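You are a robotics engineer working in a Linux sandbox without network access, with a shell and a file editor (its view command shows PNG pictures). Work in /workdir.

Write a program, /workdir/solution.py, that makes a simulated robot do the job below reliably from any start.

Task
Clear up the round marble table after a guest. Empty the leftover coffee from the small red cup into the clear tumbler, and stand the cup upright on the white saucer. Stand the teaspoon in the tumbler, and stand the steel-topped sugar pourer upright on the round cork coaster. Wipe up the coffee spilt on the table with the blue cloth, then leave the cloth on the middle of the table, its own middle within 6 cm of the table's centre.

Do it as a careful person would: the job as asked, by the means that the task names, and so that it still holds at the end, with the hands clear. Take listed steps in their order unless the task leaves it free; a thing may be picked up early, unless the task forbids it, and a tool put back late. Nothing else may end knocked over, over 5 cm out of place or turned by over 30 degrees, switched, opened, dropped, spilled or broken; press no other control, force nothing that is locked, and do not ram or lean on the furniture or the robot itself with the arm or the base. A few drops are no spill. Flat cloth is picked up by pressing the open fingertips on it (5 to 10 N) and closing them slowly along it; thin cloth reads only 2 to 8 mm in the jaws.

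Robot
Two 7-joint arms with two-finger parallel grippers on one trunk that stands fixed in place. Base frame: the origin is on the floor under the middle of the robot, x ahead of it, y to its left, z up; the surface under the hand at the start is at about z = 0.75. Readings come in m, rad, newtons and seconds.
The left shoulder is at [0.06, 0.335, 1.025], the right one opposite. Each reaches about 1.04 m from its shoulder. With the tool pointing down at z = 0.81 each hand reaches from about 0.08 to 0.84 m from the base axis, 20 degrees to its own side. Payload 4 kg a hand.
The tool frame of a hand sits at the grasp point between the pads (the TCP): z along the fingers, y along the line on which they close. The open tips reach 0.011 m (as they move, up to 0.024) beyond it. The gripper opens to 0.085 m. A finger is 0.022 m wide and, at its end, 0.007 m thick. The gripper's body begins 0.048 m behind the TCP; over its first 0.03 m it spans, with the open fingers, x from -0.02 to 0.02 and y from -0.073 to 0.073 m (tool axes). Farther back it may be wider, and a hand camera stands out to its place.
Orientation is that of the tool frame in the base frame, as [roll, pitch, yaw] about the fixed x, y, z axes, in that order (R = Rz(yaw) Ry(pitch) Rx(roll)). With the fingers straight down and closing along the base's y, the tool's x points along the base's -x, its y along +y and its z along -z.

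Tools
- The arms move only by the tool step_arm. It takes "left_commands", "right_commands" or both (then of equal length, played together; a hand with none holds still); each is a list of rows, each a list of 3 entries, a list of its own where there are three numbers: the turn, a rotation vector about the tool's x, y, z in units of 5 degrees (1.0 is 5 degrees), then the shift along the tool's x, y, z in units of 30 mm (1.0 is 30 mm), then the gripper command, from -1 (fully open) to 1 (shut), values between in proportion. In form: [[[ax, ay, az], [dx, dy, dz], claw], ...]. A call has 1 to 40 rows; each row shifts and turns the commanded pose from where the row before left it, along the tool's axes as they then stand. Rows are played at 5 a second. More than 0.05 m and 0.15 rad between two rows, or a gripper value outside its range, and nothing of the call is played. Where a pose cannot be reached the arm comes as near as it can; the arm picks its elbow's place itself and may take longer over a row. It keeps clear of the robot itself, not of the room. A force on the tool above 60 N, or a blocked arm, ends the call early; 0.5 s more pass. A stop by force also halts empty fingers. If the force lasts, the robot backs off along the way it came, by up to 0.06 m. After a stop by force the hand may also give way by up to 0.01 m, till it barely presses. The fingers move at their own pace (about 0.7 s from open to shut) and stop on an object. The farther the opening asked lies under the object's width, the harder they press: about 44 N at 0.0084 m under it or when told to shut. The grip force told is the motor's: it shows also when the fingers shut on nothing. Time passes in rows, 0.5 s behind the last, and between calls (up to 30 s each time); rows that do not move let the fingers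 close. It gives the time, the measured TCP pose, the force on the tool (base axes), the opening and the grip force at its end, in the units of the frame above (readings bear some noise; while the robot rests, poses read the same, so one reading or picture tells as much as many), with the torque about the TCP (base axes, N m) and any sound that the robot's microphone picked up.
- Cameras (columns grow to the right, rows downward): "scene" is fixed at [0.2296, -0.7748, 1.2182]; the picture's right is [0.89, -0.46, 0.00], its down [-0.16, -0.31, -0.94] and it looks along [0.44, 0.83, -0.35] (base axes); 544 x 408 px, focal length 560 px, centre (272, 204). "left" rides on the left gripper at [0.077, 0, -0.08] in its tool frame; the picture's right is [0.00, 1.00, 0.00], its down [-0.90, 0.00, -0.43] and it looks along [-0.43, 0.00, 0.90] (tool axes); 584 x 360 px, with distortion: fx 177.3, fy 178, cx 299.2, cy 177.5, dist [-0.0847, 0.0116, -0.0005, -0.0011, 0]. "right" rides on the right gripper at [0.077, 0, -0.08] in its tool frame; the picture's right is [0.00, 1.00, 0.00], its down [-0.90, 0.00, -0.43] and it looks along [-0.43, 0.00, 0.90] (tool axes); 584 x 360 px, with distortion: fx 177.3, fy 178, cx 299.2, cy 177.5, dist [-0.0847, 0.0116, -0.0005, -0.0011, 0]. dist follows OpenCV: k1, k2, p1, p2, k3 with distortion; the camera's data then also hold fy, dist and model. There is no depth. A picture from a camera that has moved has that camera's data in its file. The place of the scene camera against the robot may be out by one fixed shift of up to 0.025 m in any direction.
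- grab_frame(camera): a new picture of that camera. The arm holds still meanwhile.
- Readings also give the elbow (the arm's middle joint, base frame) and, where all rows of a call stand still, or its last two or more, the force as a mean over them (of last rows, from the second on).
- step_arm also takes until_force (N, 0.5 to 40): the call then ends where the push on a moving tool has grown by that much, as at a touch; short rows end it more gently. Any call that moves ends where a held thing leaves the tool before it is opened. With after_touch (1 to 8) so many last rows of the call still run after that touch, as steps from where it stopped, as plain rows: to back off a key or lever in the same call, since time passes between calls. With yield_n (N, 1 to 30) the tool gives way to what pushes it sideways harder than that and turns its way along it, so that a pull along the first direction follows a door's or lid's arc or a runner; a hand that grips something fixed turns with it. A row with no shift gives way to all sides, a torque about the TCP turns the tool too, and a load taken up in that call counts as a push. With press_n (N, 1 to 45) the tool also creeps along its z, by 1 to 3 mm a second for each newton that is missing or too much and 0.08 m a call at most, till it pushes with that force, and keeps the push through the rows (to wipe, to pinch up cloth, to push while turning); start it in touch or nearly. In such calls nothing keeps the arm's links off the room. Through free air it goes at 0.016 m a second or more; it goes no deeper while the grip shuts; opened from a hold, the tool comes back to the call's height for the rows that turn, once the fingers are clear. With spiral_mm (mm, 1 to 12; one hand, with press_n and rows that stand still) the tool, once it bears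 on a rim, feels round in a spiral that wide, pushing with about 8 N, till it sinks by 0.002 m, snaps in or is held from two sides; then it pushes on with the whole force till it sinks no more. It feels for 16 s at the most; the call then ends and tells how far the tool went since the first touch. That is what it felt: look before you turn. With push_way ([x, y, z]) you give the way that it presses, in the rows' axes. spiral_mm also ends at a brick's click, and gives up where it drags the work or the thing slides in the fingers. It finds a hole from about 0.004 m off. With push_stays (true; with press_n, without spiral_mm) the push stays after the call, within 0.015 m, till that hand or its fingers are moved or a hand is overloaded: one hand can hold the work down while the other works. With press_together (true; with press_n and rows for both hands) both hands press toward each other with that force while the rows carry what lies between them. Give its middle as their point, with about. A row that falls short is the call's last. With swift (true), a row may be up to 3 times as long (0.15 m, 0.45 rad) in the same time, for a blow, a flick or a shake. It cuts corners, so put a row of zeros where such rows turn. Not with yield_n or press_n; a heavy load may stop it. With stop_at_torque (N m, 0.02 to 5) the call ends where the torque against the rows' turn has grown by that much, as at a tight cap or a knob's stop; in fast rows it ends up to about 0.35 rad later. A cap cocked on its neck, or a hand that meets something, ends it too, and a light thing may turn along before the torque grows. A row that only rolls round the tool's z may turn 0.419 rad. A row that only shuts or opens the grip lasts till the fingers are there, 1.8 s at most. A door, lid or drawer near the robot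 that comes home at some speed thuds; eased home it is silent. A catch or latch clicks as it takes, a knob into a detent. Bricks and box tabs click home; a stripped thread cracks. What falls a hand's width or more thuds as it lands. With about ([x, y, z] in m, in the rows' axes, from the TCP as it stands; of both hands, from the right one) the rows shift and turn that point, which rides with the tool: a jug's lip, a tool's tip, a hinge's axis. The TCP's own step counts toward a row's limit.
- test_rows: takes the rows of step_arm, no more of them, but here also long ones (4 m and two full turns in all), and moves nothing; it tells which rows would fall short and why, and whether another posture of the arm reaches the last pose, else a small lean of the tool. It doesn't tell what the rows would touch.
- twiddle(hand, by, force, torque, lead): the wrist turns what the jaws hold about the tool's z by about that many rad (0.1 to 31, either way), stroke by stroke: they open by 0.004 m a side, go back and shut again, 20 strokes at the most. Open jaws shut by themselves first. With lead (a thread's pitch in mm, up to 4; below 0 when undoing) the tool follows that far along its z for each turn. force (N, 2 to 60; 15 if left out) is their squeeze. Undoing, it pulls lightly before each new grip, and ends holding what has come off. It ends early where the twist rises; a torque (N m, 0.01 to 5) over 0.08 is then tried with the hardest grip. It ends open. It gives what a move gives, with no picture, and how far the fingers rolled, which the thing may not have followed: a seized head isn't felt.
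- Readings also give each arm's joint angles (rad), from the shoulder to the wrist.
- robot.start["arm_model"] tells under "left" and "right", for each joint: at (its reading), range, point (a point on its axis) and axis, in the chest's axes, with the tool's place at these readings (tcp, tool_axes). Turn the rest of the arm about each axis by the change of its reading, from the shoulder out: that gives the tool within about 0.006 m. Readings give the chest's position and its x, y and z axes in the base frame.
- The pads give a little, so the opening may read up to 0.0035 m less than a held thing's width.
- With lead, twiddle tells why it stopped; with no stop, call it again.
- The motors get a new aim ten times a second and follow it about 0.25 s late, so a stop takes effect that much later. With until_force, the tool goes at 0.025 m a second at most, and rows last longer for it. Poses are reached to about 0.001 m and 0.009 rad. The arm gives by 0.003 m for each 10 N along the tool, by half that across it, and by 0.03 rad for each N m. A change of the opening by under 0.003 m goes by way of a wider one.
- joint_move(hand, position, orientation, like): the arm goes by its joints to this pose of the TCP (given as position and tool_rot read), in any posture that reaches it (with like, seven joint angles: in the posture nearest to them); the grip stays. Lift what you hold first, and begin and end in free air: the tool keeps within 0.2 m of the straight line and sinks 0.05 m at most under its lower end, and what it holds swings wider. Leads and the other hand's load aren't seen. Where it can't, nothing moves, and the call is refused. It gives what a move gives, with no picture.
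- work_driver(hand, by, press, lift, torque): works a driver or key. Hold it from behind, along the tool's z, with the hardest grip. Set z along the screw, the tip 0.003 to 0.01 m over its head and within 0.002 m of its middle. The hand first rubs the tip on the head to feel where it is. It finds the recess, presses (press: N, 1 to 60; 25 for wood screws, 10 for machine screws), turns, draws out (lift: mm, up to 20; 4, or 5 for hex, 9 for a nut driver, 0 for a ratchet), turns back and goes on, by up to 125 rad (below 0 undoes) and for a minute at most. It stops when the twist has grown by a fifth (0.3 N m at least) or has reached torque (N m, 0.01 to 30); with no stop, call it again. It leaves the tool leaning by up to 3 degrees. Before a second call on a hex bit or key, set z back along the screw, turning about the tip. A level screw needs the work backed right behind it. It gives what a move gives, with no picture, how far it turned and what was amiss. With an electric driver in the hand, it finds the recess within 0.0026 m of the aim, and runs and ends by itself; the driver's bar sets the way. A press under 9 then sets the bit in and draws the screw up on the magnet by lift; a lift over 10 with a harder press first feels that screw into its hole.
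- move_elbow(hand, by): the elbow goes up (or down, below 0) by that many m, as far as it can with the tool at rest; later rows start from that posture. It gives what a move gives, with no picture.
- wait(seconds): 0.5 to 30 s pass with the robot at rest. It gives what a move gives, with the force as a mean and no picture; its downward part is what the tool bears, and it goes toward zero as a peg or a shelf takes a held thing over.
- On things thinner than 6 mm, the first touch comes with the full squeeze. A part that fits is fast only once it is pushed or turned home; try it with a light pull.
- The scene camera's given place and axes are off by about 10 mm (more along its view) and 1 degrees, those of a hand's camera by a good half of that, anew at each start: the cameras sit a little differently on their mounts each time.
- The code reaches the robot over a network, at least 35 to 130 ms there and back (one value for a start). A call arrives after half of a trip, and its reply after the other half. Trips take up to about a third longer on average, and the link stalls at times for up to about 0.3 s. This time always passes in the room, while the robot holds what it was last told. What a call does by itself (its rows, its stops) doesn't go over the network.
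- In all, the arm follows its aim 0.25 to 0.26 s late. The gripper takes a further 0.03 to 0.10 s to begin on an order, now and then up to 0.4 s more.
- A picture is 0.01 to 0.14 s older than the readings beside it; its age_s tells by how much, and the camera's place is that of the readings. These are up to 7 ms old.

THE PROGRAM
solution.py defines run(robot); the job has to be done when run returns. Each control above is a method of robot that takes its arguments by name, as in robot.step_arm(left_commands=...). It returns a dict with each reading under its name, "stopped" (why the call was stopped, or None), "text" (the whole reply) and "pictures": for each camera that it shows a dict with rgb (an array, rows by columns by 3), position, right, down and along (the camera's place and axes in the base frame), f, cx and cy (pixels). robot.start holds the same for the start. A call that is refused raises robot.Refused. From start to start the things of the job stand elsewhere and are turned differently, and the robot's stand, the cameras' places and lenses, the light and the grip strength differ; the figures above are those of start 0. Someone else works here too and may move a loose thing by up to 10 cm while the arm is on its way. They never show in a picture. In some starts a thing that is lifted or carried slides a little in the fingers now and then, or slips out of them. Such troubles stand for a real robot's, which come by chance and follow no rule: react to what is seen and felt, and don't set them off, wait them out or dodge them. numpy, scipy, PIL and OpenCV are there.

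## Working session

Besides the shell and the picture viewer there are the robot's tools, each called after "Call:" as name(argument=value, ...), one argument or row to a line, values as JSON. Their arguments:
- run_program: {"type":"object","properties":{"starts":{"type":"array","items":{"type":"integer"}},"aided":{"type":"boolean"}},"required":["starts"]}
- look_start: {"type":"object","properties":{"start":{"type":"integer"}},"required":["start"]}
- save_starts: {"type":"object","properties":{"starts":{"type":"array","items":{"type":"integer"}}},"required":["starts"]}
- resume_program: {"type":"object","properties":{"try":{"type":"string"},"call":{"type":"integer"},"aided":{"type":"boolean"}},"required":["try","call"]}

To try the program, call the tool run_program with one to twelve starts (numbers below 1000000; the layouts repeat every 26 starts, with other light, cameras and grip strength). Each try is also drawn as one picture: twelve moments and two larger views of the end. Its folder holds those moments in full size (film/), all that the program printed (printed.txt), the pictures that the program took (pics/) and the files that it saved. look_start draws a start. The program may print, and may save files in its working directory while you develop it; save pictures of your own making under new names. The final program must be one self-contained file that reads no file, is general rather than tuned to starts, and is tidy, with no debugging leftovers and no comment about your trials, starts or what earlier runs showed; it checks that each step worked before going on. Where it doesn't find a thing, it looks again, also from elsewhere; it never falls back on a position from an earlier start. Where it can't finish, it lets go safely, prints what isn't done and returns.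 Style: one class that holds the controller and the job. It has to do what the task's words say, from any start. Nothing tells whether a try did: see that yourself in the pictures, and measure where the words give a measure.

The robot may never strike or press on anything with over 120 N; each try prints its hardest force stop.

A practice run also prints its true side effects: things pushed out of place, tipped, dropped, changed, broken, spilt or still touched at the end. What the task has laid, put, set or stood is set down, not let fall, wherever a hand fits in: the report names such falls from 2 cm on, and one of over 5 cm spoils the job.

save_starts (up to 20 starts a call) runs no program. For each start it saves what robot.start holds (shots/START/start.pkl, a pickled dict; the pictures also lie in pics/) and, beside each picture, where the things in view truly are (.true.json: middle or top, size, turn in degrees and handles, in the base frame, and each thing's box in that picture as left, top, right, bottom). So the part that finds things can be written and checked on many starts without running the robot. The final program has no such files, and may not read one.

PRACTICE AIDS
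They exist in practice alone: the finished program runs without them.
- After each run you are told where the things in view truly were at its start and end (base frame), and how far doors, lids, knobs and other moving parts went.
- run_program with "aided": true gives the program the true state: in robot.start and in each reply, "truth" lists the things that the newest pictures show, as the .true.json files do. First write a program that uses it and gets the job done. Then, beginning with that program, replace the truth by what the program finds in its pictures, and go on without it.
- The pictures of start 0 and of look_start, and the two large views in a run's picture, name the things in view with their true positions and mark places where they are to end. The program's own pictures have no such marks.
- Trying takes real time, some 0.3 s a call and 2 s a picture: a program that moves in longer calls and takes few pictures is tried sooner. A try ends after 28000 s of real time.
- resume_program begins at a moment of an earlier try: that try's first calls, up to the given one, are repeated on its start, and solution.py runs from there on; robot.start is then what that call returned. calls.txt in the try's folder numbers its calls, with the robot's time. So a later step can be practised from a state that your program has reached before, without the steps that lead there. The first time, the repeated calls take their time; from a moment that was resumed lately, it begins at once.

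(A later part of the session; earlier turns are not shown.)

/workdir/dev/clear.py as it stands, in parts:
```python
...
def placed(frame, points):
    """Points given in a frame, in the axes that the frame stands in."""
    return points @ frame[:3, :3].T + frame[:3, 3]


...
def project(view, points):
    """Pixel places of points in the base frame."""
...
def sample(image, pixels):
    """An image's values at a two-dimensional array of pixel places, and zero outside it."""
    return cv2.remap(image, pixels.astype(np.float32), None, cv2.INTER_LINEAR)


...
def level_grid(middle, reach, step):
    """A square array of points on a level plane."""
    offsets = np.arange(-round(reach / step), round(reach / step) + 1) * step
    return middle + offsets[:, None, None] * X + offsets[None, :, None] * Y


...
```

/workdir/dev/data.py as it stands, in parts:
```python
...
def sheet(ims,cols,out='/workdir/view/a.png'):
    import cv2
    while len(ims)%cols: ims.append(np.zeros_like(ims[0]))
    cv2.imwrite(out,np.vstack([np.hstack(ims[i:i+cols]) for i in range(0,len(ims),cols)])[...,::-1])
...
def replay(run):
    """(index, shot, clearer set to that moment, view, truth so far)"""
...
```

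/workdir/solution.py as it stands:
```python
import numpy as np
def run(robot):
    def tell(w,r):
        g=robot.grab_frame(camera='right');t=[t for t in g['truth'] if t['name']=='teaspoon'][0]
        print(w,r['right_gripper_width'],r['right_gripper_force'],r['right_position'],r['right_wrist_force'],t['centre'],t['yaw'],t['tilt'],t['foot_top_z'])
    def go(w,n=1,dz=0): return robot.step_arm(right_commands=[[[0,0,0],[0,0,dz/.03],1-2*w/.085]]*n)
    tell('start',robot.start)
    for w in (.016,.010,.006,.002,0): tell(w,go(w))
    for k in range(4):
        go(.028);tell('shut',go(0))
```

```bash
cd /workdir && cat dev/part_job.py
```

```text
    # ------------------------------------------------- ways to do each errand

    def viewing(self, point, azimuth):
        """Poses high over the table that have a point in view, facing about one way; a load is kept upright."""
        def options(route):
            if not self.load:
                for swivel in np.arange(-120, 121, 20) * DEG:
                    yield [vantage(pose((FREE_Z + 0.02) * Z, leaning(azimuth + swivel, 20 * DEG)), point)], 3 * abs(swivel)
            else:
                yield [raised(route.pose, FREE_Z)], 20
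                for swivel, drop in product(np.array([-20, 0, 20]) * DEG, (0, 0.04, 0.08)):
                    axes = turn((azimuth + swivel - azimuth_of(route.pose[:, 0])) * Z) @ route.pose[:3, :3]
                    goal = vantage(pose((FREE_Z - drop) * Z, axes), point)
                    yield [raised(route.pose, goal[2, 3]), goal], 3 * abs(swivel) + 12 * drop
        return stage(options, self.openings[self.hand], load=self.load)

    def grasping_round(self, name):
        """Slanting grasps across the cup, with the handle clear of the fingers, or across the pourer's neck."""
        def options(route):
            frame = self.things[name]
            if name == 'cup':
                ways = [(azimuth_of(frame[:, 0]) + offset * DEG, abs((offset + 90) % 180 - 90) / 60)
                        for offset in (-32, -16, 0, 16, 32, 160, 180, 200)]
            else:
                ways = [(azimuth * DEG, 0) for azimuth in range(-120, 121, 24)]
            for azimuth, cost in ways:
                for tilt in (40, 54):
                    grasp = pose(frame[:3, 3] + GRIP_HEIGHT[name] * Z, leaning(azimuth, tilt * DEG), 0.005 * Z)
                    yield [backed(grasp, 0.1), grasp], cost
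        return stage(options, WIDE, takes=name, ignore=[name, 'saucer' if name == 'cup' else 'coaster'])

    def grasping_spoon(self):
        """Grasps from above across the handle, leaning aside where something stands close."""
        def options(route):
            frame = self.things['spoon']
            point = frame[:3, 3] + SPOON_GRIP * frame[:3, 0]
            for flip in (0, np.pi):
                for roll, pitch in product((0, -8, 8, -14, 14, -20, 20), (0, -12, 12)):
                    axes = frame[:3, :3] @ turn(np.array([roll, pitch, 0]) * DEG) @ leaning(flip, 0)
                    grasp = pose(point + 0.003 * Z, axes, fingertip_reach(SPOON_OPENING) * Z)
                    above = backed(grasp, 0.1)
                    yield [vantage(shifted(above, 0.02 * Z), frame[:3, 3]), above, grasp], (roll ** 2 + 3 * pitch ** 2) / 100
        return stage(options, SPOON_OPENING, takes='spoon', ignore=['spoon', 'cloth'])

    def grasping_cloth(self):
        """Pinches in the middle of the cloth, across its length if that can be."""
        def options(route):
            frame = self.things['cloth']
            for offset in range(0, 360, 30):
                grasp = pose(frame[:3, 3] + 0.02 * Z, leaning(azimuth_of(frame[:, 0]) + offset * DEG, 0))
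                above = backed(grasp, 0.17)
                yield [vantage(above, frame[:3, 3]), above, grasp], 2 * abs(np.sin(offset * DEG))
        return stage(options, WIDE, takes='cloth', ignore=['cloth'])

    def tipping(self):
        """Ways to tip the cup about its lip, with neither handle nor finger under the stream."""
        def options(route):
            rim = self.things['tumbler'][:3, 3] + TUMBLER_RIM[1] * Z
            facing = azimuth_of(route.pose[:, 2])
            handle = azimuth_of((route.pose @ route.hold)[:, 0])
            to_tool = np.linalg.inv(route.hold)
            for offset in np.array([-56, -28, 0, 28, 56]) * DEG:
                side = facing + offset - handle
                if abs(wrapped(side)) < 38 * DEG:
                    continue
                lip = CUP_RIM[0] * heading(side) + CUP_RIM[1] * Z
                for swivel in np.arange(-150, 151, 25) * DEG:
                    way = heading(facing + offset + swivel)
                    upright = turn((handle + swivel) * Z)
                    arc = [pose(rim + height * Z - 0.013 * way, turn(angle * DEG * np.cross(Z, way)) @ upright, lip) @ to_tool
                           for angle, height in POUR_ARC]
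                    yield [raised(route.pose, arc[0][2, 3]), vantage(arc[0], rim), *arc], 0
        return stage(options, 0.06, load='cup')

    def righting(self):
        """Back along the arc that the cup was tipped on."""
        return stage(lambda route: [(route.legs[-1][-2:1:-1], 0)], 0.06, load='cup')

    def seating(self, name, base):
        """Ways to carry the load upright and lower it onto the saucer or the coaster."""
        def options(route):
            point = self.things[base][:3, 3] + SEAT_HEIGHT * Z
            yaw = azimuth_of((route.pose @ route.hold)[:, 0])
            for swivel in np.arange(-160, 161, 20) * DEG:
                down = pose(point, turn((yaw + swivel) * Z)) @ np.linalg.inv(route.hold)
                for lift in (0.06, 0.11, 0.16):
                    above = shifted(down, lift * Z)
                    yield [raised(route.pose, above[2, 3]), vantage(above, point), above, down], 5 * lift
        return stage(options, 0.06, load=name, ignore=[base])

    def parking(self):
        """Ways to set the load down on a free, dry spot, near where it was taken from if that can be."""
        def options(route):
            origin = self.things[self.load]
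            yaw = azimuth_of((route.pose @ route.hold)[:, 0])
            for point in level_grid(np.array([*origin[:2, 3], TABLE_Z]), 0.24, 0.04).reshape(-1, 3):
                wet = len(self.spill) and np.linalg.norm(self.spill - point, axis=1).min() < 0.08
                if wet or np.linalg.norm(point - self.centre) > TABLE_RADIUS - 0.06:
                    continue
                for swivel in (0, wrapped(azimuth_of(origin[:, 0]) - yaw), -0.6, 0.6):
                    down = pose(point, turn((yaw + swivel) * Z)) @ np.linalg.inv(route.hold)
                    above = shifted(down, 0.12 * Z)
                    yield [raised(route.pose, above[2, 3]), above, down], 15 * apart(down @ route.hold, origin)
        return stage(options, self.width(), load=self.load)

    def dipping(self):
        """Ways to lower the spoon bowl first into the tumbler, leaning away from where the cloth will work."""
        def options(route):
            floor = self.things['tumbler'][:3, 3] + TUMBLER_FLOOR * Z
            busy = np.vstack([self.spill, self.centre])
            to_tool = np.linalg.inv(route.hold)
            for yaw in np.arange(-180, 180, 15) * DEG:
                level = pose(floor + 0.15 * Z, turn(yaw * Z)) @ to_tool
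                down = pose(floor + 0.01 * heading(yaw), turn(yaw * Z) @ turn(73 * DEG * Y), SPOON_TIP) @ to_tool
                room = np.linalg.norm(busy - (floor - 0.06 * heading(yaw)), axis=1).min()
                yield [raised(route.pose, level[2, 3]), vantage(level, floor + 0.06 * Z), shifted(down, 0.11 * Z), down], \
                    25 * max(0.13 - room, 0)
        return stage(options, 0.01, load='spoon', ignore=['tumbler'])

    def wiping(self):
        """Ways to set the cloth down beside the spill and rub it broadside to and fro over it."""
        def options(route):
            for swivel in np.arange(-150, 151, 30) * DEG:
                yaw = azimuth_of(route.pose[:, 0]) + swivel
                flat = turn(yaw * Z)
                low, high = np.percentile(self.spill @ flat, [1, 99], axis=0)
                lane, reach, _ = np.maximum((high - low) / 2 - [0.03, 0.005, 0], [0.012, 0.04, 0])
                track = np.array([(0, reach + 0.055, 0), (0, -reach, 0), (lane, reach, 0), (lane / 2, -reach, 0),
                                  (-lane, reach, 0), (-lane, -reach, 0)])
                for way, aside in product((1, -1), (0, -0.02, 0.02, -0.04, 0.04)):
                    points = ((low + high) / 2 + way * track + aside * X) @ flat.T
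                    if np.linalg.norm(points - self.centre, axis=1).max() > TABLE_RADIUS - 0.03:
                        continue
                    for lean in CLOTH_LEANS[:3]:
                        strokes = [pose(point + WIPE_HEIGHT * Z, leaning(yaw, 0) @ turn(lean)) for point in points]
                        yield [raised(route.pose, FREE_Z), raised(strokes[0], FREE_Z), *strokes], \
                            2000 * aside ** 2 + 6 * np.linalg.norm(lean)
        return stage(options, 0.012, load='cloth')

    def laying(self):
        """Ways to lay the cloth down at or near the table's centre."""
        def options(route):
            spots = [np.zeros(3)] + [reach * heading(way * DEG) for reach in (0.018, 0.034, 0.046, 0.13) for way in range(0, 360, 45)]
            for swivel, spot, lean in product(np.arange(-150, 151, 30) * DEG, spots, CLOTH_LEANS):
                down = pose(self.centre + spot + WIPE_HEIGHT * Z, leaning(azimuth_of(route.pose[:, 0]) + swivel, 0) @ turn(lean))
                yield [raised(route.pose, FREE_Z), raised(down, FREE_Z), down], 2000 * spot @ spot + 4 * np.linalg.norm(lean)
        return stage(options, CLOTH_RELEASE, load='cloth')

    def leaving(self, opening, ignore):
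        """Back off along the fingers, then up."""
        def options(route):
            away = backed(route.pose, 0.1)
            yield [away, raised(away, FREE_Z)], 0
        return stage(options, opening, ignore=ignore)

    # ---------------------------------------------------------------- errands

    def approach(self, name, stages):
        """Go to where the best route has a thing in view, and return the rest of the route set to where it now is."""
        route = self.plan(stages, self.hand_for(self.things[name][:3, 3]))
        self.begin(route)
        if not self.load:
            self.set_fingers(stages[0].opening)
        seen_from = 2 if self.load else 1
        self.move(route.legs[0][:seen_from], **self.gait())
        view = self.look()
        for other in TALL:
            if other not in (name, self.load) and self.shown(other, [view]):
                self.insist(other, self.sighting(other, view) is not None, f'is not seen beside the {name}')
        return self.follow(name, route.legs[0][seen_from:], 'is not where it was', view)

    def gait(self):
        """Speed for the load in hand."""
        if self.load == 'cup' and not self.poured:
            return {'pace': 0.025, 'eased': True}
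        return {'pace': 0.035, 'eased': True} if self.load else {'pace': 0.04}

    def grip(self, name, rows=1, **options):
        """Shut the fingers on a thing and note how it lies in them."""
        opening = self.openings[self.hand]
        self.set_fingers(0, rows, **options)
        if not GRIP_WIDTHS[name][0] < self.width() < GRIP_WIDTHS[name][1]:
            self.set_fingers(opening)
            raise self.trouble(name, 'was missed by the fingers')
        self.load, self.hold = name, self.hold_of(name, self.tool())

    def release(self, opening, height, rows=1):
        """Note that the load rests at some height over the table, open the fingers and draw them back."""
        frame = self.tool() @ self.hold
        self.things[self.load] = pose(np.array([*frame[:2, 3], TABLE_Z + height]), turn(azimuth_of(frame[:, 0]) * Z))
        self.load = None
        self.set_fingers(opening, rows)
        self.move([backed(self.tool(), 0.1)], pace=0.02, eased=True)

    def pick_round(self, name, later):
        grasp, = self.approach(name, [self.grasping_round(name), *later])
        self.move([backed(grasp, 0.055)], pace=0.03)
        grasp, = self.follow(name, [grasp], 'is not before the fingers')
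        if self.touch(grasp, 4):
            raise self.trouble(name, 'was met early by a finger')
        self.follow(name, [], 'is not between the fingers')
        self.grip(name)

    def lower(self, above, down):
        """Bring the load down until it touches, and tell whether it did."""
        self.move([above, shifted(down, 0.025 * Z)], **self.gait())
        return self.touch(shifted(down, -0.02 * Z), 3)

    def lower_onto(self, base, stages):
        """Bring the load down on or in another thing, which has to be met at the right height."""
        above, down = self.approach(base, stages)
        if not self.lower(above, down):
            raise self.trouble(base, f'is not under the {self.load}')
        self.insist(base, abs(self.tool()[2, 3] - down[2, 3]) < 0.007, f'meets the {self.load} at the wrong height')

    def stand_on(self, name, base):
        """Stand the load on the saucer or the coaster and see where both are then."""
        self.lower_onto(base, [self.seating(name, base), self.leaving(WIDE, [name, base])])
        self.release(WIDE, SEAT_HEIGHT)
        view = self.look()
        for thing in (name, base):
            self.follow(thing, [], 'is not where it was left', view)

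    def pour(self, later):
        """Tip the cup over the tumbler, let it run out, right it again and look into it."""
        arc = self.approach('tumbler', [self.tipping(), self.righting(), *later])
        self.move(arc[:1], **self.gait())
        try:
            self.move(arc[1:3], pace=0.014)
            arc = self.follow('tumbler', arc, 'is not under the lip')
            self.move(arc[3:], pace=0.008)
            self.state = self.robot.wait(seconds=1.5)
        finally:
            reached = np.argmin([np.linalg.norm(gap(self.tool(), frame)[1]) for frame in arc])
            self.move(arc[:max(reached, 1)][::-1], pace=0.024)
        self.poured = self.cup_is_empty()

    def clear_cup(self):
        later = [self.seating('cup', 'saucer'), self.leaving(WIDE, ['cup', 'saucer'])]
        if not self.load:
            self.pick_round('cup', later if self.poured else [self.tipping(), self.righting(), *later])
        if not self.poured:
            self.pour(later)
        if not self.poured:
            raise RuntimeError('there is still coffee in the cup')
        self.stand_on('cup', 'saucer')

    def pick_spoon(self, later):
        above, grasp = self.approach('spoon', [self.grasping_spoon(), *later])
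        self.move([above, backed(grasp, 0.012)], pace=0.03)
        if not self.touch(shifted(backed(grasp, -0.003), -0.008 * Z), 3):
            raise RuntimeError('the fingers did not reach the table')
        self.follow('spoon', [], 'is not between the fingers')
        if abs(grasp[2, 1]) > 0.05:
            # Leaning fingers rise from the table as they near each other.
            self.set_fingers(0.014)
            self.touch(shifted(self.tool(), -0.007 * Z), 3)
        self.travel([shifted(self.tool(), 0.0003 * Z)])
        self.grip('spoon')
        self.move([backed(self.tool(), 0.09)], pace=0.02, eased=True)

    def clear_spoon(self):
        later = [self.dipping(), self.leaving(SPOON_OPENING, ['spoon', 'tumbler'])]
        if not self.load:
            self.pick_spoon(later)
        self.lower_onto('tumbler', later)
        self.release(SPOON_OPENING, 0)
        if not self.spoon_stands([self.look()]):
            raise self.trouble('spoon', 'is not seen standing in the tumbler')

    def clear_pourer(self):
        if not self.load:
            self.pick_round('pourer', [self.seating('pourer', 'coaster'), self.leaving(WIDE, ['pourer', 'coaster'])])
        self.stand_on('pourer', 'coaster')

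    def pick_cloth(self, later):
        above, grasp = self.approach('cloth', [self.grasping_cloth(), *later])
        self.move([above, shifted(grasp, 0.025 * Z)])
        if not self.touch(shifted(grasp, -0.015 * Z), 4):
            raise RuntimeError('the fingers did not reach the cloth')
        self.insist('cloth', self.cloth_is_below(), 'is not under the fingers')
        self.set_fingers(WIDE, 3, press_n=7)
        self.grip('cloth', 12, press_n=7)

    def wipe(self):
        lift, above, *strokes = self.plan([self.wiping(), self.laying()]).legs[0]
        self.move([lift])
        if not self.lower(above, strokes[0]):
            raise RuntimeError('the cloth did not reach the table')
        sunk = self.tool()[2, 3] - strokes[0][2, 3]
        self.travel([shifted(stroke, sunk * Z) for stroke in strokes[1:]], pace=0.012, press_n=6)
        self.check_load()

    def clear_spill(self):
        """Pinch up the cloth, wipe what coffee there is, lay the cloth in the middle and look over the table."""
        wet = len(self.spill) > 0
        if not self.load:
            self.pick_cloth([self.wiping(), self.laying()] if wet else [self.laying()])
        if wet:
            self.wipe()
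        lift, above, down = self.plan([self.laying()]).legs[0]
        self.move([lift])
        self.lower(above, down)
        self.release(CLOTH_RELEASE, 0, 5)
        views = self.scan()
        missing = self.locate(views, ['cloth'])
        if wet:
            self.find_spill(views, 'stain', self.spill.mean(0), 0.12)
        if missing:
            raise self.trouble('cloth', 'is not where it was left')

    # ---------------------------------------------------------------- the job

    def seated(self, name, base):
        return self.load != name and apart(self.things[name], self.things[base]) < 0.016

    def tidy(self):
        """Whether the spill is gone and the cloth lies in the middle."""
        off_centre = np.linalg.norm(self.things['cloth'][:3, 3] - self.centre)
        return self.load != 'cloth' and not len(self.spill) and off_centre < 0.053

    def get_clear(self):
        """Raise the working hand from whatever it was at, and open it unless it holds something."""
        if not self.load and self.tool()[2, 3] < 0.9:
            self.travel([backed(self.tool(), 0.07)], pace=0.02)
        self.travel([raised(self.tool(), FREE_Z)], pace=0.02)
        if not self.load:
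            self.set_fingers(WIDE)

    def put_back(self):
        """Set the load down on the table, so that its errand can begin afresh."""
        opening = min(self.width() + 0.025, WIDE)
        lift, above, down = self.plan([self.parking(), self.leaving(opening, [self.load])]).legs[0]
        self.move([lift], **self.gait())
        self.lower(above, down)
        self.release(opening, 0)

    def safely(self, step, *arguments):
        """Do a step and tell whether it went through; after trouble the hand is drawn clear."""
        try:
            step(*arguments)
            return True
        except (RuntimeError, self.robot.Refused) as trouble:
            print(f'Trouble: {trouble}.')
            self.get_clear()
            return False

    def unknown(self, errand):
        """The things that have to be looked for before an errand can be judged or done."""
        return [name for name in self.loose() if name == self.doubt or (name in errand.things and name not in self.things)]

    def done(self, errand):
        return not self.unknown(errand) and errand.holds()

    def attempt(self, errand):
        unknown, self.doubt = self.unknown(errand), None
        for name in unknown:
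            self.seek(name)
        if not self.done(errand):
            errand.do()

    def run(self):
        errands = [
            Record(words='empty the cup and stand it on the saucer', things=['cup', 'tumbler', 'saucer'],
                   do=self.clear_cup, holds=lambda: self.poured and self.seated('cup', 'saucer')),
            Record(words='stand the teaspoon in the tumbler', things=['spoon', 'tumbler'],
                   do=self.clear_spoon, holds=lambda: 'standing spoon' in self.things),
            Record(words='stand the sugar pourer on the coaster', things=['pourer', 'coaster'],
                   do=self.clear_pourer, holds=lambda: self.seated('pourer', 'coaster')),
            Record(words='wipe up the spill and leave the cloth in the middle', things=['cloth'],
                   do=self.clear_spill, holds=self.tidy)]
        tries = {errand.words: ATTEMPTS for errand in errands}
        if self.safely(self.survey):
            # The last errand ends with a look over the whole table, so a second round mends what that shows.
            for errand in errands + errands:
                while tries[errand.words] and self.load in (None, errand.things[0]) and not self.done(errand):
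                    tries[errand.words] -= 1
                    self.safely(self.attempt, errand)
                    if self.load and not (self.doubt and tries[errand.words]):
                        self.safely(self.put_back)
        for hand in SIDE:
            self.safely(self.rest, hand)
        undone = [errand.words for errand in errands if not self.done(errand)]
        print('Not done: ' + '; '.join(undone) + '.' if undone else 'The table is cleared.')


def run(robot):
    TableClearer(robot).run()
```

```bash
cd /workdir && cat dev/aided.py dev/data.py tools/per.sh; cat /tmp/short.sh
```

```text
"""Dev only: perception replaced by the truth."""
import sys,time,pickle
sys.path.insert(0,'/workdir/dev')
import numpy as np
from clear import *
np.set_printoptions(precision=3,suppress=True,linewidth=200)
NAMES={'espresso cup':'cup','tumbler':'tumbler','saucer':'saucer','teaspoon':'spoon','sugar pourer':'pourer','coaster':'coaster','microfibre cloth':'cloth'}
def frame_of(t):
    n=NAMES[t['name']]
    if n=='cloth':
        c=np.array(t['corners']);e=[c[1]-c[0]+c[2]-c[3],c[2]-c[1]+c[3]-c[0]];e=max(e,key=np.linalg.norm)
        return pose([*t['centre'][:2],TABLE_Z],turn(azimuth_of(e)*Z))
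    c=np.array(t['centre'])-(n=='cup')*.012*heading(t['yaw']*DEG)
    return pose([*c[:2],t['foot_top_z'][0] if n in('cup','pourer') else TABLE_Z],turn((t['yaw']*DEG if n in('cup','spoon') else 0)*Z))
class Logged:
    """Robot wrapper that logs calls and keeps the pictures with the truth."""
    def __init__(s,robot,owner=None):
        s.robot=robot;s.start=robot.start;s.Refused=robot.Refused;s.f=open('log.txt','w');s.shots=[];s.state=robot.start;s.n=0;s.owner=owner
    def log(s,*a): print(*a,file=s.f,flush=True)
    def __getattr__(s,name):
        def call(**kw):
            s.n+=1
            try: r=getattr(s.robot,name)(**kw)
            except s.Refused as e:
                s.log(s.n,name,'REFUSED',e);raise
            who='<'.join(sys._getframe(i).f_code.co_name for i in range(2,6) if sys._getframe(i).f_code.co_name not in('travel','<lambda>','attempt','run','<listcomp>'))
            if name=='grab_frame':
                o=s.owner
                s.shots.append(dict(n=s.n,who=who,camera=kw['camera'],pic=r['pictures'][kw['camera']],truth=r.get('truth'),state={k:v for k,v in s.state.items() if k not in('pictures','truth','arm_model')},load=o.load,hold=o.hold,things=dict(o.things),hand=o.hand,centre=o.centre,mounts=dict(o.mounts),spill=o.spill))
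                o.note(r)
                s.log(s.n,'picture',kw['camera'],who,[(t['name'].split()[-1],t.get('centre'),t.get('yaw'),t.get('tilt')) for t in r.get('truth') or [] if t['name'] in NAMES and s.changed(t)])
                return r
            s.state=r;h=kw.get('hand') or ('left' if 'left_commands' in kw else 'right' if 'right_commands' in kw else s.owner.hand)
            s.log(s.n,name,h,len(kw.get(h+'_commands',[])),who,{k:v for k,v in kw.items() if k in('until_force','press_n')},'t',r['time_s'],'p',r[h+'_position'],'F',r[h+'_wrist_force'],'w',r[h+'_gripper_width'],r[h+'_gripper_force'],'q',np.round(r[h+'_joint angles'],2),(r['stopped'] or '')[:70],[l for l in r['text'].split('\n') if not l.startswith(('left','right','chest','time','stopped'))] or '')
            return r
        return call
    seen=None
    def changed(s,t):
        if s.seen is None: s.seen={}
        k=(t.get('centre'),t.get('yaw'),t.get('tilt'));c=s.seen.get(t['name'])!=k;s.seen[t['name']]=k;return c
    def save(s):
        pickle.dump(dict(start=s.start,shots=s.shots),open('shots.pkl','wb'))
class Verbose:
    def say(s,*a): s.robot.log('   ',*a)
    def plan(s,stages,near=None):
        t=time.process_time()
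        try: r=super().plan(stages,near)
        except RuntimeError:
            s.say('PLAN FAILED',[x.options.__qualname__.split('.')[1] for x in stages]);raise
        s.say('plan',[x.options.__qualname__.split('.')[1] for x in stages],r.hand,'cost %.2f'%r.cost,'entry' if r.entry else 'direct','cpu %.1f'%(time.process_time()-t),[(round(azimuth_of(l[-1][:,2] if abs(l[-1][2,2])<.999 else l[-1][:,0])/DEG),round(np.arccos(np.clip(-l[-1][2,2],-1,1))/DEG)) for l in r.legs])
        # clearance and joint margin of the first leg
        arm=s.arms[r.hand];q=np.array([r.entry[1] if r.entry else s.joints(r.hand)]);P=r.entry[0] if r.entry else s.tool(r.hand)
        hold=s.hold if s.load else np.eye(4);room=np.inf;Q=[]
        for g in r.legs[0]:
            sh,sp=gap(P,g)
            for k in range(1,9):
                q,_=inverse(arm,q,advanced(P,sh*k/8,sp*k/8)[None],3);Q.append(q[0]);room=np.minimum(room,s.clearances(r.hand,q,stages[0],hold[None])[0])
            P=g
        names=['wall','other','own','post']+[n for n in s.things if n not in (stages[0].load,*stages[0].ignore)]+['table']
        Q=np.array(Q);m=np.minimum(Q-arm.low,arm.high-Q).min(0)
        s.say('      room',{n:int(v*1000) for n,v in zip(names,room) if v<.03},'margin',{j+1:round(float(v),2) for j,v in enumerate(m) if v<.3})
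        return r
import clear
MERITS=[]
_bf=clear.best_fit
def _logged_fit(views,look,spots):
    f,m=_bf(views,look,spots);MERITS.append(round(float(m),2));return f,m
clear.best_fit=_logged_fit
class Watched(Verbose,TableClearer):
    """The real perception; the truth is only written to the log."""
    def __init__(s,robot):
        s.T={};super().__init__(Logged(robot,s));s.note(robot.start)
    def note(s,r):
        for t in r.get('truth') or []: s.T[NAMES.get(t['name'],t['name'])]=t
    def err(s,n,f):
        if f is None: return 'NONE'
        if n not in s.T or n not in NAMES.values(): return str(f[:2,3].round(3))
        g=frame_of(s.T[n]);e='%.0f,%.0f'%tuple((f-g)[:2,3]*1e3)
        return e+(' y%.0f'%(wrapped(azimuth_of(f[:,0])-azimuth_of(g[:,0]))/DEG) if n in('cup','spoon') else '')
    def fit(s,name,views,reach):
        MERITS.clear();f=super().fit(name,views,reach);s.fits.append('%s %s %s'%(name[:3],s.err(name,f),'/'.join(map(str,MERITS))));return f
    fits=[]
    def told(s,what,r): s.say(what,r,'|',' | '.join(s.fits));s.fits=[];return r
    def locate(s,views,wanted): return s.told('LOCATE %d'%len(views),super().locate(views,wanted))
    def sighting(s,name,view): r=super().sighting(name,view);s.told('SEEN',r is not None);return r
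    def cloth_is_below(s): return s.told('BELOW',super().cloth_is_below())
    def lower(s,above,down): r=super().lower(above,down);s.say('CONTACT',s.load,r,round((s.tool()[2,3]-down[2,3])*1e3,1));return r
    def cup_is_empty(s): return s.told('EMPTY',super().cup_is_empty())
    def spoon_stands(s,v): MERITS.clear();r=super().spoon_stands(v);return s.told('STANDS %s'%MERITS,r)
    def find_spill(s,*a): super().find_spill(*a);s.say('SPILL',len(s.spill),(s.spill.mean(0)-s.centre).round(3) if len(s.spill) else '')
    def calibrate(s,v): super().calibrate(v);s.say('CALIBRATED',(s.centre-s.T['round marble table']['top']).round(4) if s.T else s.centre,{k:(m*1e3).round() for k,m in s.mounts.items()})
    def look(s):
        v=super().look()
        if s.load in('cup','pourer','spoon') and s.load in s.T:
            t=s.T[s.load];f=s.tool()@s.hold;c=placed(f,np.array({'cup':(.012,0,.028),'pourer':(0,0,.0675),'spoon':(0,0,.007)}[s.load]))
            s.say('INHAND',s.load,((np.array(t['centre'])-c)*1e3).round(),'tilt',t.get('tilt'),'yaw %.0f'%(wrapped(t['yaw']*DEG-azimuth_of(f[:,0]))/DEG) if s.load!='pourer' else '')
        return v
    def safely(s,step,*a):
        def wrap(*a):
            try: step(*a)
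            except Exception as e: s.say('TROUBLE',repr(e));raise
        return super().safely(wrap,*a)
def run(robot):
    j=Watched(robot)
    try: j.run()
    finally: j.robot.save();print('cpu %.0f s'%time.process_time())
"""Dev only: load saved pictures with truth."""
import pickle,glob,sys,numpy as np
sys.path.insert(0,'/workdir/dev')
NAMES={'espresso cup':'cup','tumbler':'tumbler','saucer':'saucer','teaspoon':'spoon','sugar pourer':'pourer','coaster':'coaster','microfibre cloth':'cloth','round marble table':'table'}
SURVEYS=[1,2,3,5,6,7,8,9,10,11,12]
def survey(s):
    sh=pickle.load(open(f'/workdir/runs/009_start{s}/shots.pkl','rb'));T={}
    for c,g,st in sh:
        for t in g['truth']:
            if t['name'] in NAMES: T[NAMES[t['name']]]=t
    return [(c,g['pictures'][c],st) for c,g,st in sh if c!='scene'],T
def clearer(s):
    import clear
    class R: start=pickle.load(open(f'/workdir/shots/{s%26}/start.pkl','rb'))
    return clear.TableClearer(R)
def views_of(j,V):
    out=[]
    for c,p,st in V:
        j.state=st;out.append(j.view_of(c,p))
    return out
def shots(run): return pickle.load(open(f'/workdir/runs/{run}/shots.pkl','rb'))['shots']
_cal={}
def calibrated(s):
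    V,T=survey(s);j=clearer(s);W=views_of(j,V);j.find_table(W[:2]);j.calibrate(W);return j,views_of(j,V),T
def true_of(sh):
    return {NAMES[t['name']]:t for t in sh['truth'] if t['name'] in NAMES}
def crop(v,P,lines,size=300,span=0.09,gain=None):
    import cv2
    from clear import project
    c=project(v,np.array(P));d=np.linalg.norm(np.array(P)-v.position);half=span/d*177*1.05;k=size/2/half
    M=np.array([[k,0,size/2-k*c[0]],[0,k,size/2-k*c[1]]],float)
    im=cv2.warpAffine(v.rgb,M,(size,size),flags=cv2.INTER_CUBIC);im=(im/np.percentile(v.rgb.reshape(-1,3),90,axis=0)*210).clip(0,255).astype(np.uint8)
    for L in lines:
        for p in project(v,L).reshape(-1,2)@M[:,:2].T+M[:,2]: cv2.circle(im,(int(p[0]*8),int(p[1]*8)),8,(0,255,0),-1,cv2.LINE_AA,3)
    return im
def sheet(ims,cols,out='/workdir/view/a.png'):
    import cv2
    while len(ims)%cols: ims.append(np.zeros_like(ims[0]))
    cv2.imwrite(out,np.vstack([np.hstack(ims[i:i+cols]) for i in range(0,len(ims),cols)])[...,::-1])
def all_surveys():
    import os
    f='/tmp/cal.pkl'
    if not os.path.exists(f):
        out={}
        for s in SURVEYS:
            j,W,T=calibrated(s);out[s]=(j.centre,j.mounts)
        pickle.dump(out,open(f,'wb'))
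    cal=pickle.load(open(f,'rb'))
    for s in SURVEYS:
        V,T=survey(s);j=clearer(s);j.centre,j.mounts=cal[s];yield s,j,[j.read(v) for v in views_of(j,V)],T
def replay(run):
    """(index, shot, clearer set to that moment, view, truth so far)"""
    import re
    j=clearer(int(re.search(r'start(\d+)',run)[1])%13);T={}
    for i,x in enumerate(shots(run)):
        if x['truth']: T.update(true_of(x))
        if x['camera']=='scene': continue
        j.centre=x['centre'];j.state=x['state'];j.load=x['load'];j.hold=x['hold'];j.hand=x['hand'];j.things=dict(x['things'])
        if 'mounts' in x: j.mounts=x['mounts']
        elif int(run[9:]) in SURVEYS: j.mounts=pickle.load(open('/tmp/cal.pkl','rb'))[int(run[9:])][1]
        yield i,x,j,(lambda:j.read(j.view_of(x['camera'],x['pic']))),T
#!/bin/bash
# usage: per.sh run... : perception lines
for r in "$@"; do echo "== $r"; grep -E "LOCATE|SEEN|BELOW|CONTACT|EMPTY|STANDS|SPILL|INHAND|TROUBLE|REFUSED|FAILED" /workdir/runs/$r/log.txt | sed "s/'//g; s/  */ /g; s/SEEN True | //; s/UNDISTURBED True |/U/; s/INHAND/H/; s/ tilt / t/; s/ yaw / y/; s/\. / /g; s/\.\]/]/" | tr '\n' ';' | cut -c1-${W:-2500}; echo; done
sed "s/'//g" | awk '/room/{printf "%s\n",$0;next} /plan/{printf "%s",$2;for(i=1;i<=NF;i++) if($i=="cost") printf " %s",$(i+1);next} {print}' | grep -v "room {} margin {\(4: 0.[23][0-9]*\)\?}" | grep -v "room {tumbler: \(14\|25\)} margin {}" | grep -v "is cleared" | tr -s ' ' | cut -c1-170
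```

```bash
cd /workdir && printf "import sys;sys.path.insert(0,'/workdir/dev')\nfrom aided import run\n" > solution.py
```

```text
(no output)
```

Call:
run_program(
  starts=[26,29,30,35],
  aided=true,
)

```text
start 26: the program ran to its end; ended at 304 s after 123 calls; force stops 0; side effects: none; picture: runs/014_start26/film.png
truly, at the start (base frame, m): espresso cup middle [0.608, -0.295, 0.778], turned 150.0 degrees; tumbler middle [0.618, -0.113, 0.796], turned 118.0 degrees; saucer middle [0.773, -0.195, 0.76], turned -6.0 degrees; teaspoon middle [0.461, -0.126, 0.757], turned -157.0 degrees; sugar pourer middle [0.739, 0.284, 0.817], turned -174.0 degrees; coaster middle [0.611, 0.222, 0.753], turned 6.0 degrees; microfibre cloth middle [0.426, 0.197, 0.757]; round marble table top [0.603, 0.05, 0.75], turned -90.0 degrees
truly, at the end (base frame, m): espresso cup middle [0.77, -0.192, 0.784], turned 150.0 degrees; tumbler middle [0.618, -0.113, 0.796], turned 118.0 degrees; saucer middle [0.773, -0.195, 0.76], turned -6.0 degrees; teaspoon middle [0.628, -0.121, 0.817], turned 139.0 degrees; sugar pourer middle [0.611, 0.221, 0.823], turned 168.0 degrees; coaster middle [0.611, 0.222, 0.753], turned 6.0 degrees; microfibre cloth middle [0.602, 0.048, 0.772]; round marble table top [0.603, 0.05, 0.75], turned -90.0 degrees
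Trouble: the cloth is not under the fingers.
The table is cleared.
cpu 62 s

start 29: the program ran to its end; ended at 313 s after 124 calls; force stops 0; side effects: none; picture: runs/014_start29/film.png
truly, at the start (base frame, m): espresso cup middle [0.588, -0.255, 0.778], turned -130.0 degrees; tumbler middle [0.573, -0.111, 0.796], turned -49.0 degrees; saucer middle [0.826, -0.163, 0.76], turned 3.0 degrees; teaspoon middle [0.326, -0.079, 0.757], turned 12.0 degrees; sugar pourer middle [0.606, 0.218, 0.817], turned 81.0 degrees; coaster middle [0.872, 0.249, 0.753], turned 84.0 degrees; microfibre cloth middle [0.426, 0.197, 0.757]; round marble table top [0.603, 0.05, 0.75], turned -90.0 degrees
truly, at the end (base frame, m): espresso cup middle [0.826, -0.173, 0.784], turned -125.0 degrees; tumbler middle [0.573, -0.111, 0.796], turned -49.0 degrees; saucer middle [0.826, -0.163, 0.76], turned 3.0 degrees; teaspoon middle [0.568, -0.1, 0.817], turned -72.0 degrees; sugar pourer middle [0.872, 0.252, 0.823], turned 101.0 degrees; coaster middle [0.872, 0.249, 0.753], turned 84.0 degrees; microfibre cloth middle [0.604, 0.048, 0.773]; round marble table top [0.603, 0.05, 0.75], turned -90.0 degrees
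Trouble: the cloth is not under the fingers.
The table is cleared.
cpu 60 s

start 30: the program ran to its end; ended at 350 s after 155 calls; force stops 0; side effects: none; picture: runs/014_start30/film.png
truly, at the start (base frame, m): espresso cup middle [0.56, -0.219, 0.778], turned 151.0 degrees; tumbler middle [0.525, 0.02, 0.796], turned 153.0 degrees; saucer middle [0.736, -0.184, 0.76], turned -169.0 degrees; teaspoon middle [0.384, -0.136, 0.757], turned -163.0 degrees; sugar pourer middle [0.61, 0.323, 0.817], turned -61.0 degrees; coaster middle [0.688, 0.148, 0.753], turned 74.0 degrees; microfibre cloth middle [0.426, 0.197, 0.757]; round marble table top [0.603, 0.05, 0.75], turned -90.0 degrees
truly, at the end (base frame, m): espresso cup middle [0.73, -0.175, 0.784], turned 156.0 degrees; tumbler middle [0.525, 0.02, 0.796], turned 153.0 degrees; saucer middle [0.736, -0.184, 0.76], turned -169.0 degrees; teaspoon middle [0.519, 0.031, 0.817], turned -58.0 degrees; sugar pourer middle [0.688, 0.148, 0.823], turned -62.0 degrees; coaster middle [0.688, 0.148, 0.753], turned 74.0 degrees; microfibre cloth middle [0.614, 0.037, 0.77]; round marble table top [0.603, 0.05, 0.75], turned -90.0 degrees
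Trouble: the spoon is not between the fingers.
Trouble: the spoon is not between the fingers.
Trouble: the cloth is not under the fingers.
The table is cleared.
cpu 66 s

start 35: the program ran to its end; ended at 302 s after 122 calls; force stops 0; side effects: none; picture: runs/014_start35/film.png
truly, at the start (base frame, m): espresso cup middle [0.711, -0.058, 0.778], turned -83.0 degrees; tumbler middle [0.601, -0.119, 0.796], turned -112.0 degrees; saucer middle [0.869, -0.21, 0.76], turned -7.0 degrees; teaspoon middle [0.492, -0.179, 0.757], turned 81.0 degrees; sugar pourer middle [0.711, 0.213, 0.817], turned 70.0 degrees; coaster middle [0.803, 0.321, 0.753], turned -91.0 degrees; microfibre cloth middle [0.526, 0.197, 0.757]; round marble table top [0.703, 0.05, 0.75], turned -90.0 degrees
truly, at the end (base frame, m): espresso cup middle [0.859, -0.214, 0.784], turned -148.0 degrees; tumbler middle [0.601, -0.119, 0.796], turned -112.0 degrees; saucer middle [0.869, -0.21, 0.76], turned -7.0 degrees; teaspoon middle [0.611, -0.128, 0.817], turned 146.0 degrees; sugar pourer middle [0.804, 0.322, 0.823], turned 90.0 degrees; coaster middle [0.803, 0.321, 0.753], turned -91.0 degrees; microfibre cloth middle [0.712, 0.05, 0.771]; round marble table top [0.703, 0.05, 0.75], turned -90.0 degrees
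Trouble: the cloth is not under the fingers.
The table is cleared.
cpu 56 s
```

```bash
cd /workdir && W=2600 bash tools/per.sh 014_start26 014_start29 014_start30 014_start35
```

```text
== 014_start26
 LOCATE 8 [] | tis [0.841 0.048] 2.07 | tum -1,-1 1.42 | cup -1,-2 y1 1.49/1.78 | pou 0,0 1.29 | clo 4,-3 | coa -2,-1 1.81 | sau 1,-1 1.38 | spo -2,-2 y0 1.37; SPILL 627 [-0.285 -0.04 0 ]; cup -3,0 y1 1.58/2.29; cup -4,2 y1 1.6/2.08; cup -5,2 y1 1.45/0.98; H cup [ 2 -4 0] t0 y-2; tum -1,-0 1.7; H cup [ 2 -4 -2] t36 y-1; tum -1,-0 1.56; H cup [ 2 -4 0] t0 y-1; EMPTY True | ; H cup [ 4 -6 2] t1 y4; sau 3,1 1.45; CONTACT cup True -1.5; cup -3,-1 y-1 1.51/2.24; sau -3,2 1.03; spo -4,-2 y0 1.47; spo 1,-5 y-2 1.13; H spoon [4 2 0] t3 y2; tum -0,-1 1.16; CONTACT spoon True -2.2; STANDS [1.4] True | ; pou -2,2 1.48/1.34; pou -0,0 1.5/1.52; pou -2,2 0.47/1.43; H pourer [ 1 -3 -3] t0 ; coa -1,2 1.84; CONTACT pourer True 3.3; pou 1,-3 1.29/1.32; coa -1,4 1.41; clo -7,-7 ; BELOW False | ; TROUBLE RuntimeError(the cloth is not under the fingers); LOCATE 3 [] | tum -0,-3 1.35 | pou 9,-1 1.2 | clo 5,-4 | coa -1,-1 1.83; clo -7,-7 ; BELOW False | ; CONTACT cloth True 0.0; CONTACT cloth True -0.2; LOCATE 6 [] | tis [0.846 0.05 ] 2.15 | tum -1,-2 1.43 | cup -2,-1 y1 1.36/1.9 | pou 4,-1 1.02 | clo 9,-1 | coa -1,-1 1.82 | sau -2,-2 1.53; SPILL 0 ;

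== 014_start29
 LOCATE 8 [] | tis [0.846 0.051] 2.08 | tum -1,-1 1.44 | cup -1,-3 y3 1.46/1.45 | pou -2,-1 1.23 | clo 4,-3 | coa -1,-1 1.77 | sau 3,1 1.41 | spo -1,-0 y0 1.13; SPILL 638 [-0.285 -0.04 0 ]; tum -1,-2 1.65; cup -1,-4 y-0 1.58/2.35; cup -2,-4 y1 1.57/2.12; cup -2,-2 y1 1.36/0.28; H cup [3 2 1] t0 y-1; tum -1,-1 1.76; H cup [ 3 2 -1] t36 y-0; tum -1,-2 1.6; H cup [ 3 2 -1] t0 y-1; EMPTY True | ; H cup [4 1 0] t0 y-1; tum -2,-1 1.61; sau 5,-1 1.48; CONTACT cup True 0.2; cup -1,-2 y0 1.5/2.36; sau -1,-3 0.98; spo -2,-3 y1 1.46; spo -2,-2 y0 0.86; H spoon [-0 -2 0] t1 y1; cup 2,-0 y8 1.48/1.82; tum -0,-2 1.54; CONTACT spoon True 0.4; STANDS [1.52] True | ; tum -2,-1 1.11; pou -0,1 1.53/1.44; pou -2,2 1.48/1.47; pou -2,1 0.55/1.44; H pourer [ 4 1 -0] t0 ; coa -2,2 1.8; CONTACT pourer True 0.0; pou 1,-1 1.15/1.17; coa -3,3 1.35; clo -5,-3 ; BELOW False | ; TROUBLE RuntimeError(the cloth is not under the fingers); LOCATE 3 [] | tum 1,-2 1.55 | clo 5,-3 ; clo -5,-4 ; BELOW False | ; CONTACT cloth True -1.1; CONTACT cloth True -0.6; LOCATE 6 [] | tis [0.847 0.046] 2.14 | tum -1,-2 1.49 | cup -1,-2 y5 1.5/1.39 | pou 7,-1 1.21 | clo 7,0 | coa -2,-3 1.74 | sau -4,0 1.5; SPILL 0 ;

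== 014_start30
 LOCATE 8 [] | tis [0.846 0.047] 2.07 | tum -0,-2 1.48 | cup -0,-2 y1 1.35/1.9 | pou 0,-2 1.22 | clo 5,-5 | coa -1,-2 1.79 | sau 3,-1 1.4 | spo -3,-3 y1 1.37; SPILL 655 [-0.285 -0.039 0 ]; cup -2,-1 y-0 1.62/2.31; cup -2,1 y0 1.57/2.1; cup -2,-2 y0 1.35/0.79; H cup [ 0 2 -1] t0 y-0; tum -0,-2 1.67; H cup [1 3 2] t36 y-1; tum -1,-3 1.64; H cup [ 2 2 -1] t0 y-1; EMPTY True | ; H cup [ 1 2 -1] t0 y-0; tis [0.846 0.05 ] 2.1; sau 3,2 1.29; CONTACT cup True 0.2; cup -2,-1 y-0 1.51/2.29; sau -3,-1 0.94; spo -6,-4 y2 1.44; SEEN False | spo NONE 0.54; TROUBLE RuntimeError(the spoon is not between the fingers); LOCATE 3 [] | tum 0,-2 1.5 | spo -3,-4 y-1 1.48; spo 0,-3 y0 1.51; SEEN False | spo NONE 0.71; TROUBLE RuntimeError(the spoon is not between the fingers); LOCATE 3 [] | tum 0,-1 1.48 | spo -2,-3 y-0 1.48; spo -1,-3 y0 1.52; SEEN False | spo NONE 0.67; H spoon [-1 2 -0] t11 y2; tum 1,-2 1.63; CONTACT spoon True -4.1; STANDS [1.34] True | ; pou -1,-4 1.33/1.38; pou -1,-0 1.36/1.48; pou -2,0 0.66/1.52; H pourer [ 1 -2 -0] t0 ; tum -3,-1 1.34; coa -1,1 1.81; CONTACT pourer True -0.2; pou -0,-3 1.14/1.29; coa 0,3 1.39; clo -7,-5 ; BELOW False | ; TROUBLE RuntimeError(the cloth is not under the fingers); LOCATE 3 [] | tum 0,-2 1.5 | pou 5,-1 1.27 | clo 6,-5 | coa -2,-1 1.8; clo -2,2 ; BELOW False | ; CONTACT cloth True 3.5; CONTACT cloth True 5.3; LOCATE 6 [] | tis [0.845 0.047] 2.12 | tum 0,-2 1.32 | cup -1,-2 y-0 1.38/1.93 | pou 2,-3 1.21 | clo -9,-23 | coa -1,-2 1.81 | sau -3,-2 1.55; SPILL 0 ;

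== 014_start35
 LOCATE 8 [] | tis [0.94 0.052] 2.09 | tum -2,0 1.48 | cup -1,-0 y2 1.47/1.42 | pou -0,1 1.33 | clo 4,-2 | coa -2,1 1.77 | sau -0,2 1.43 | spo -0,1 y0 1.36; SPILL 619 [-0.285 -0.039 0 ]; cup -1,-2 y-1 1.61/2.35; cup -1,-3 y0 1.6/2.31; cup -1,-0 y-0 1.41/1.05; H cup [ 0 0 -1] t0 y1; tum -2,-0 1.78; H cup [-1 -1 0] t36 y1; tum -2,-0 1.61; H cup [-1 -0 -0] t0 y1; EMPTY True | ; H cup [-0 -0 -0] t0 y1; sau -0,2 1.45; CONTACT cup True -4.0; cup -4,0 y0 1.57/2.34; sau -5,-1 0.86; spo -0,3 y2 1.45; spo -0,4 y-2 1.18; H spoon [ 4 -2 0] t0 y3; tum -0,1 1.09; CONTACT spoon True -5.7; STANDS [1.32] True | ; tum -2,0 1.15; pou -3,1 1.35/1.26; pou -3,2 1.43/1.21; pou -3,1 0.49/1.47; H pourer [ 4 1 -0] t0 ; coa -3,1 1.83; CONTACT pourer True -0.1; pou -0,2 1.04/1.15; coa -5,-1 1.4; clo -12,-4 ; BELOW False | ; TROUBLE RuntimeError(the cloth is not under the fingers); LOCATE 3 [] | tum -2,-1 1.31 | clo 5,-4 ; clo -10,-6 ; BELOW False | ; CONTACT cloth True 3.1; CONTACT cloth True -0.9; LOCATE 6 [] | tis [0.945 0.05 ] 2.14 | tum -2,0 1.42 | cup -5,-1 y3 1.47/1.54 | pou -0,3 1.22 | clo 2,-6 | coa -2,1 1.8 | sau -1,5 1.27; SPILL 0 ;
```

```bash
cd /workdir && cat > /tmp/t1.py <<'E'
import sys;sys.path.insert(0,'/workdir/dev')
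from data import *;from clear import *
ims=[]
for run in ('014_start26','014_start30'):
  k=0
  for i,x,j,V,T in replay(run):
    if x['who'].startswith('cloth_is_below') and k==0:
        k=1
        v=V();P=placed(j.things['cloth'], level_grid(0.01 * Z, 1, 0.2) * [0.05, 0.025, 1]);px=project(v,P)
        im=v.rgb.clip(0,255).astype(np.uint8).copy()
        cl=sample(v.clear,px);b=sample(v.maps['blue'],px)
        for p,c,bb in zip(px.reshape(-1,2),cl.ravel(),b.ravel()): cv2.circle(im,tuple(int(a) for a in p),1,(0,255,0) if c>.5 else (255,0,0),-1)
        print(run,(cl*b).sum()/cl.sum(),cl.mean())
        ims+= [im,np.uint8(np.dstack([v.maps['blue']]*3)*255)]
sheet(ims,2)
E
python3 /tmp/t1.py
```

```text
Traceback (most recent call last):
  File "/tmp/t1.py", line 15, in <module>
    sheet(ims,2)
    ~~~~~^^^^^^^
  File "/workdir/dev/data.py", line 39, in sheet
    cv2.imwrite(out,np.vstack([np.hstack(ims[i:i+cols]) for i in range(0,len(ims),cols)])[...,::-1])
                    ~~~~~~~~~^^^^^^^^^^^^^^^^^^^^^^^^^^^^^^^^^^^^^^^^^^^^^^^^^^^^^^^^^^^^
ValueError: need at least one array to concatenate
```

View /workdir/view/a.png

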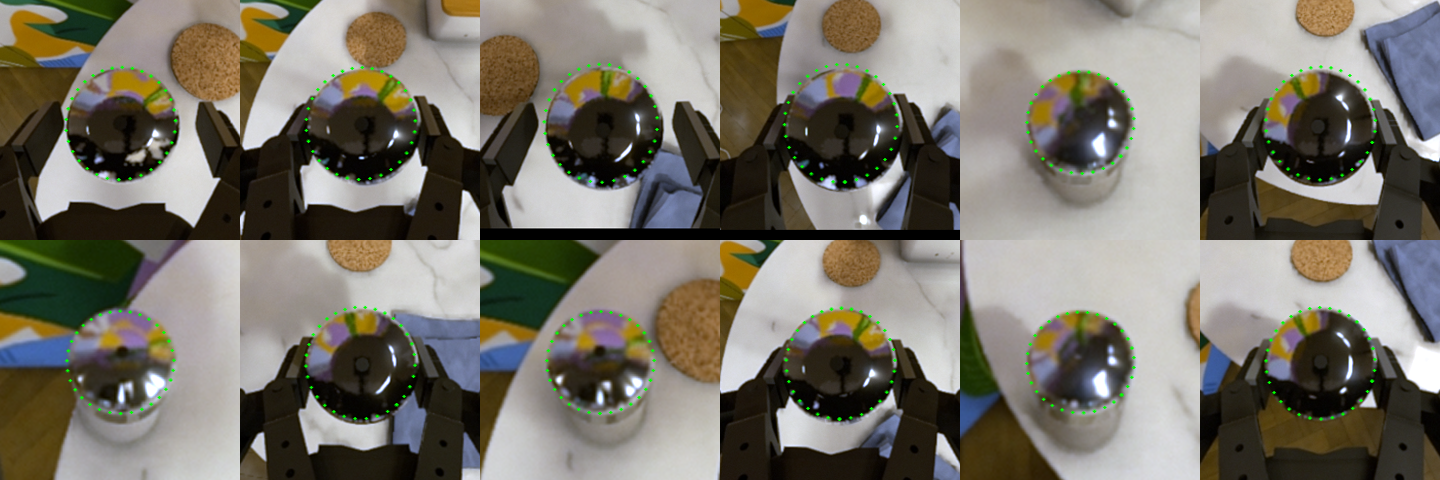

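```bash
cd /workdir && sed -i "s/x\['who'\].startswith('cloth_is_below')/'cloth_is_below' in x['who']/" /tmp/t1.py && python3 /tmp/t1.py
```

```text
014_start26 0.0 1.0
014_start30 0.50455815 1.0
```

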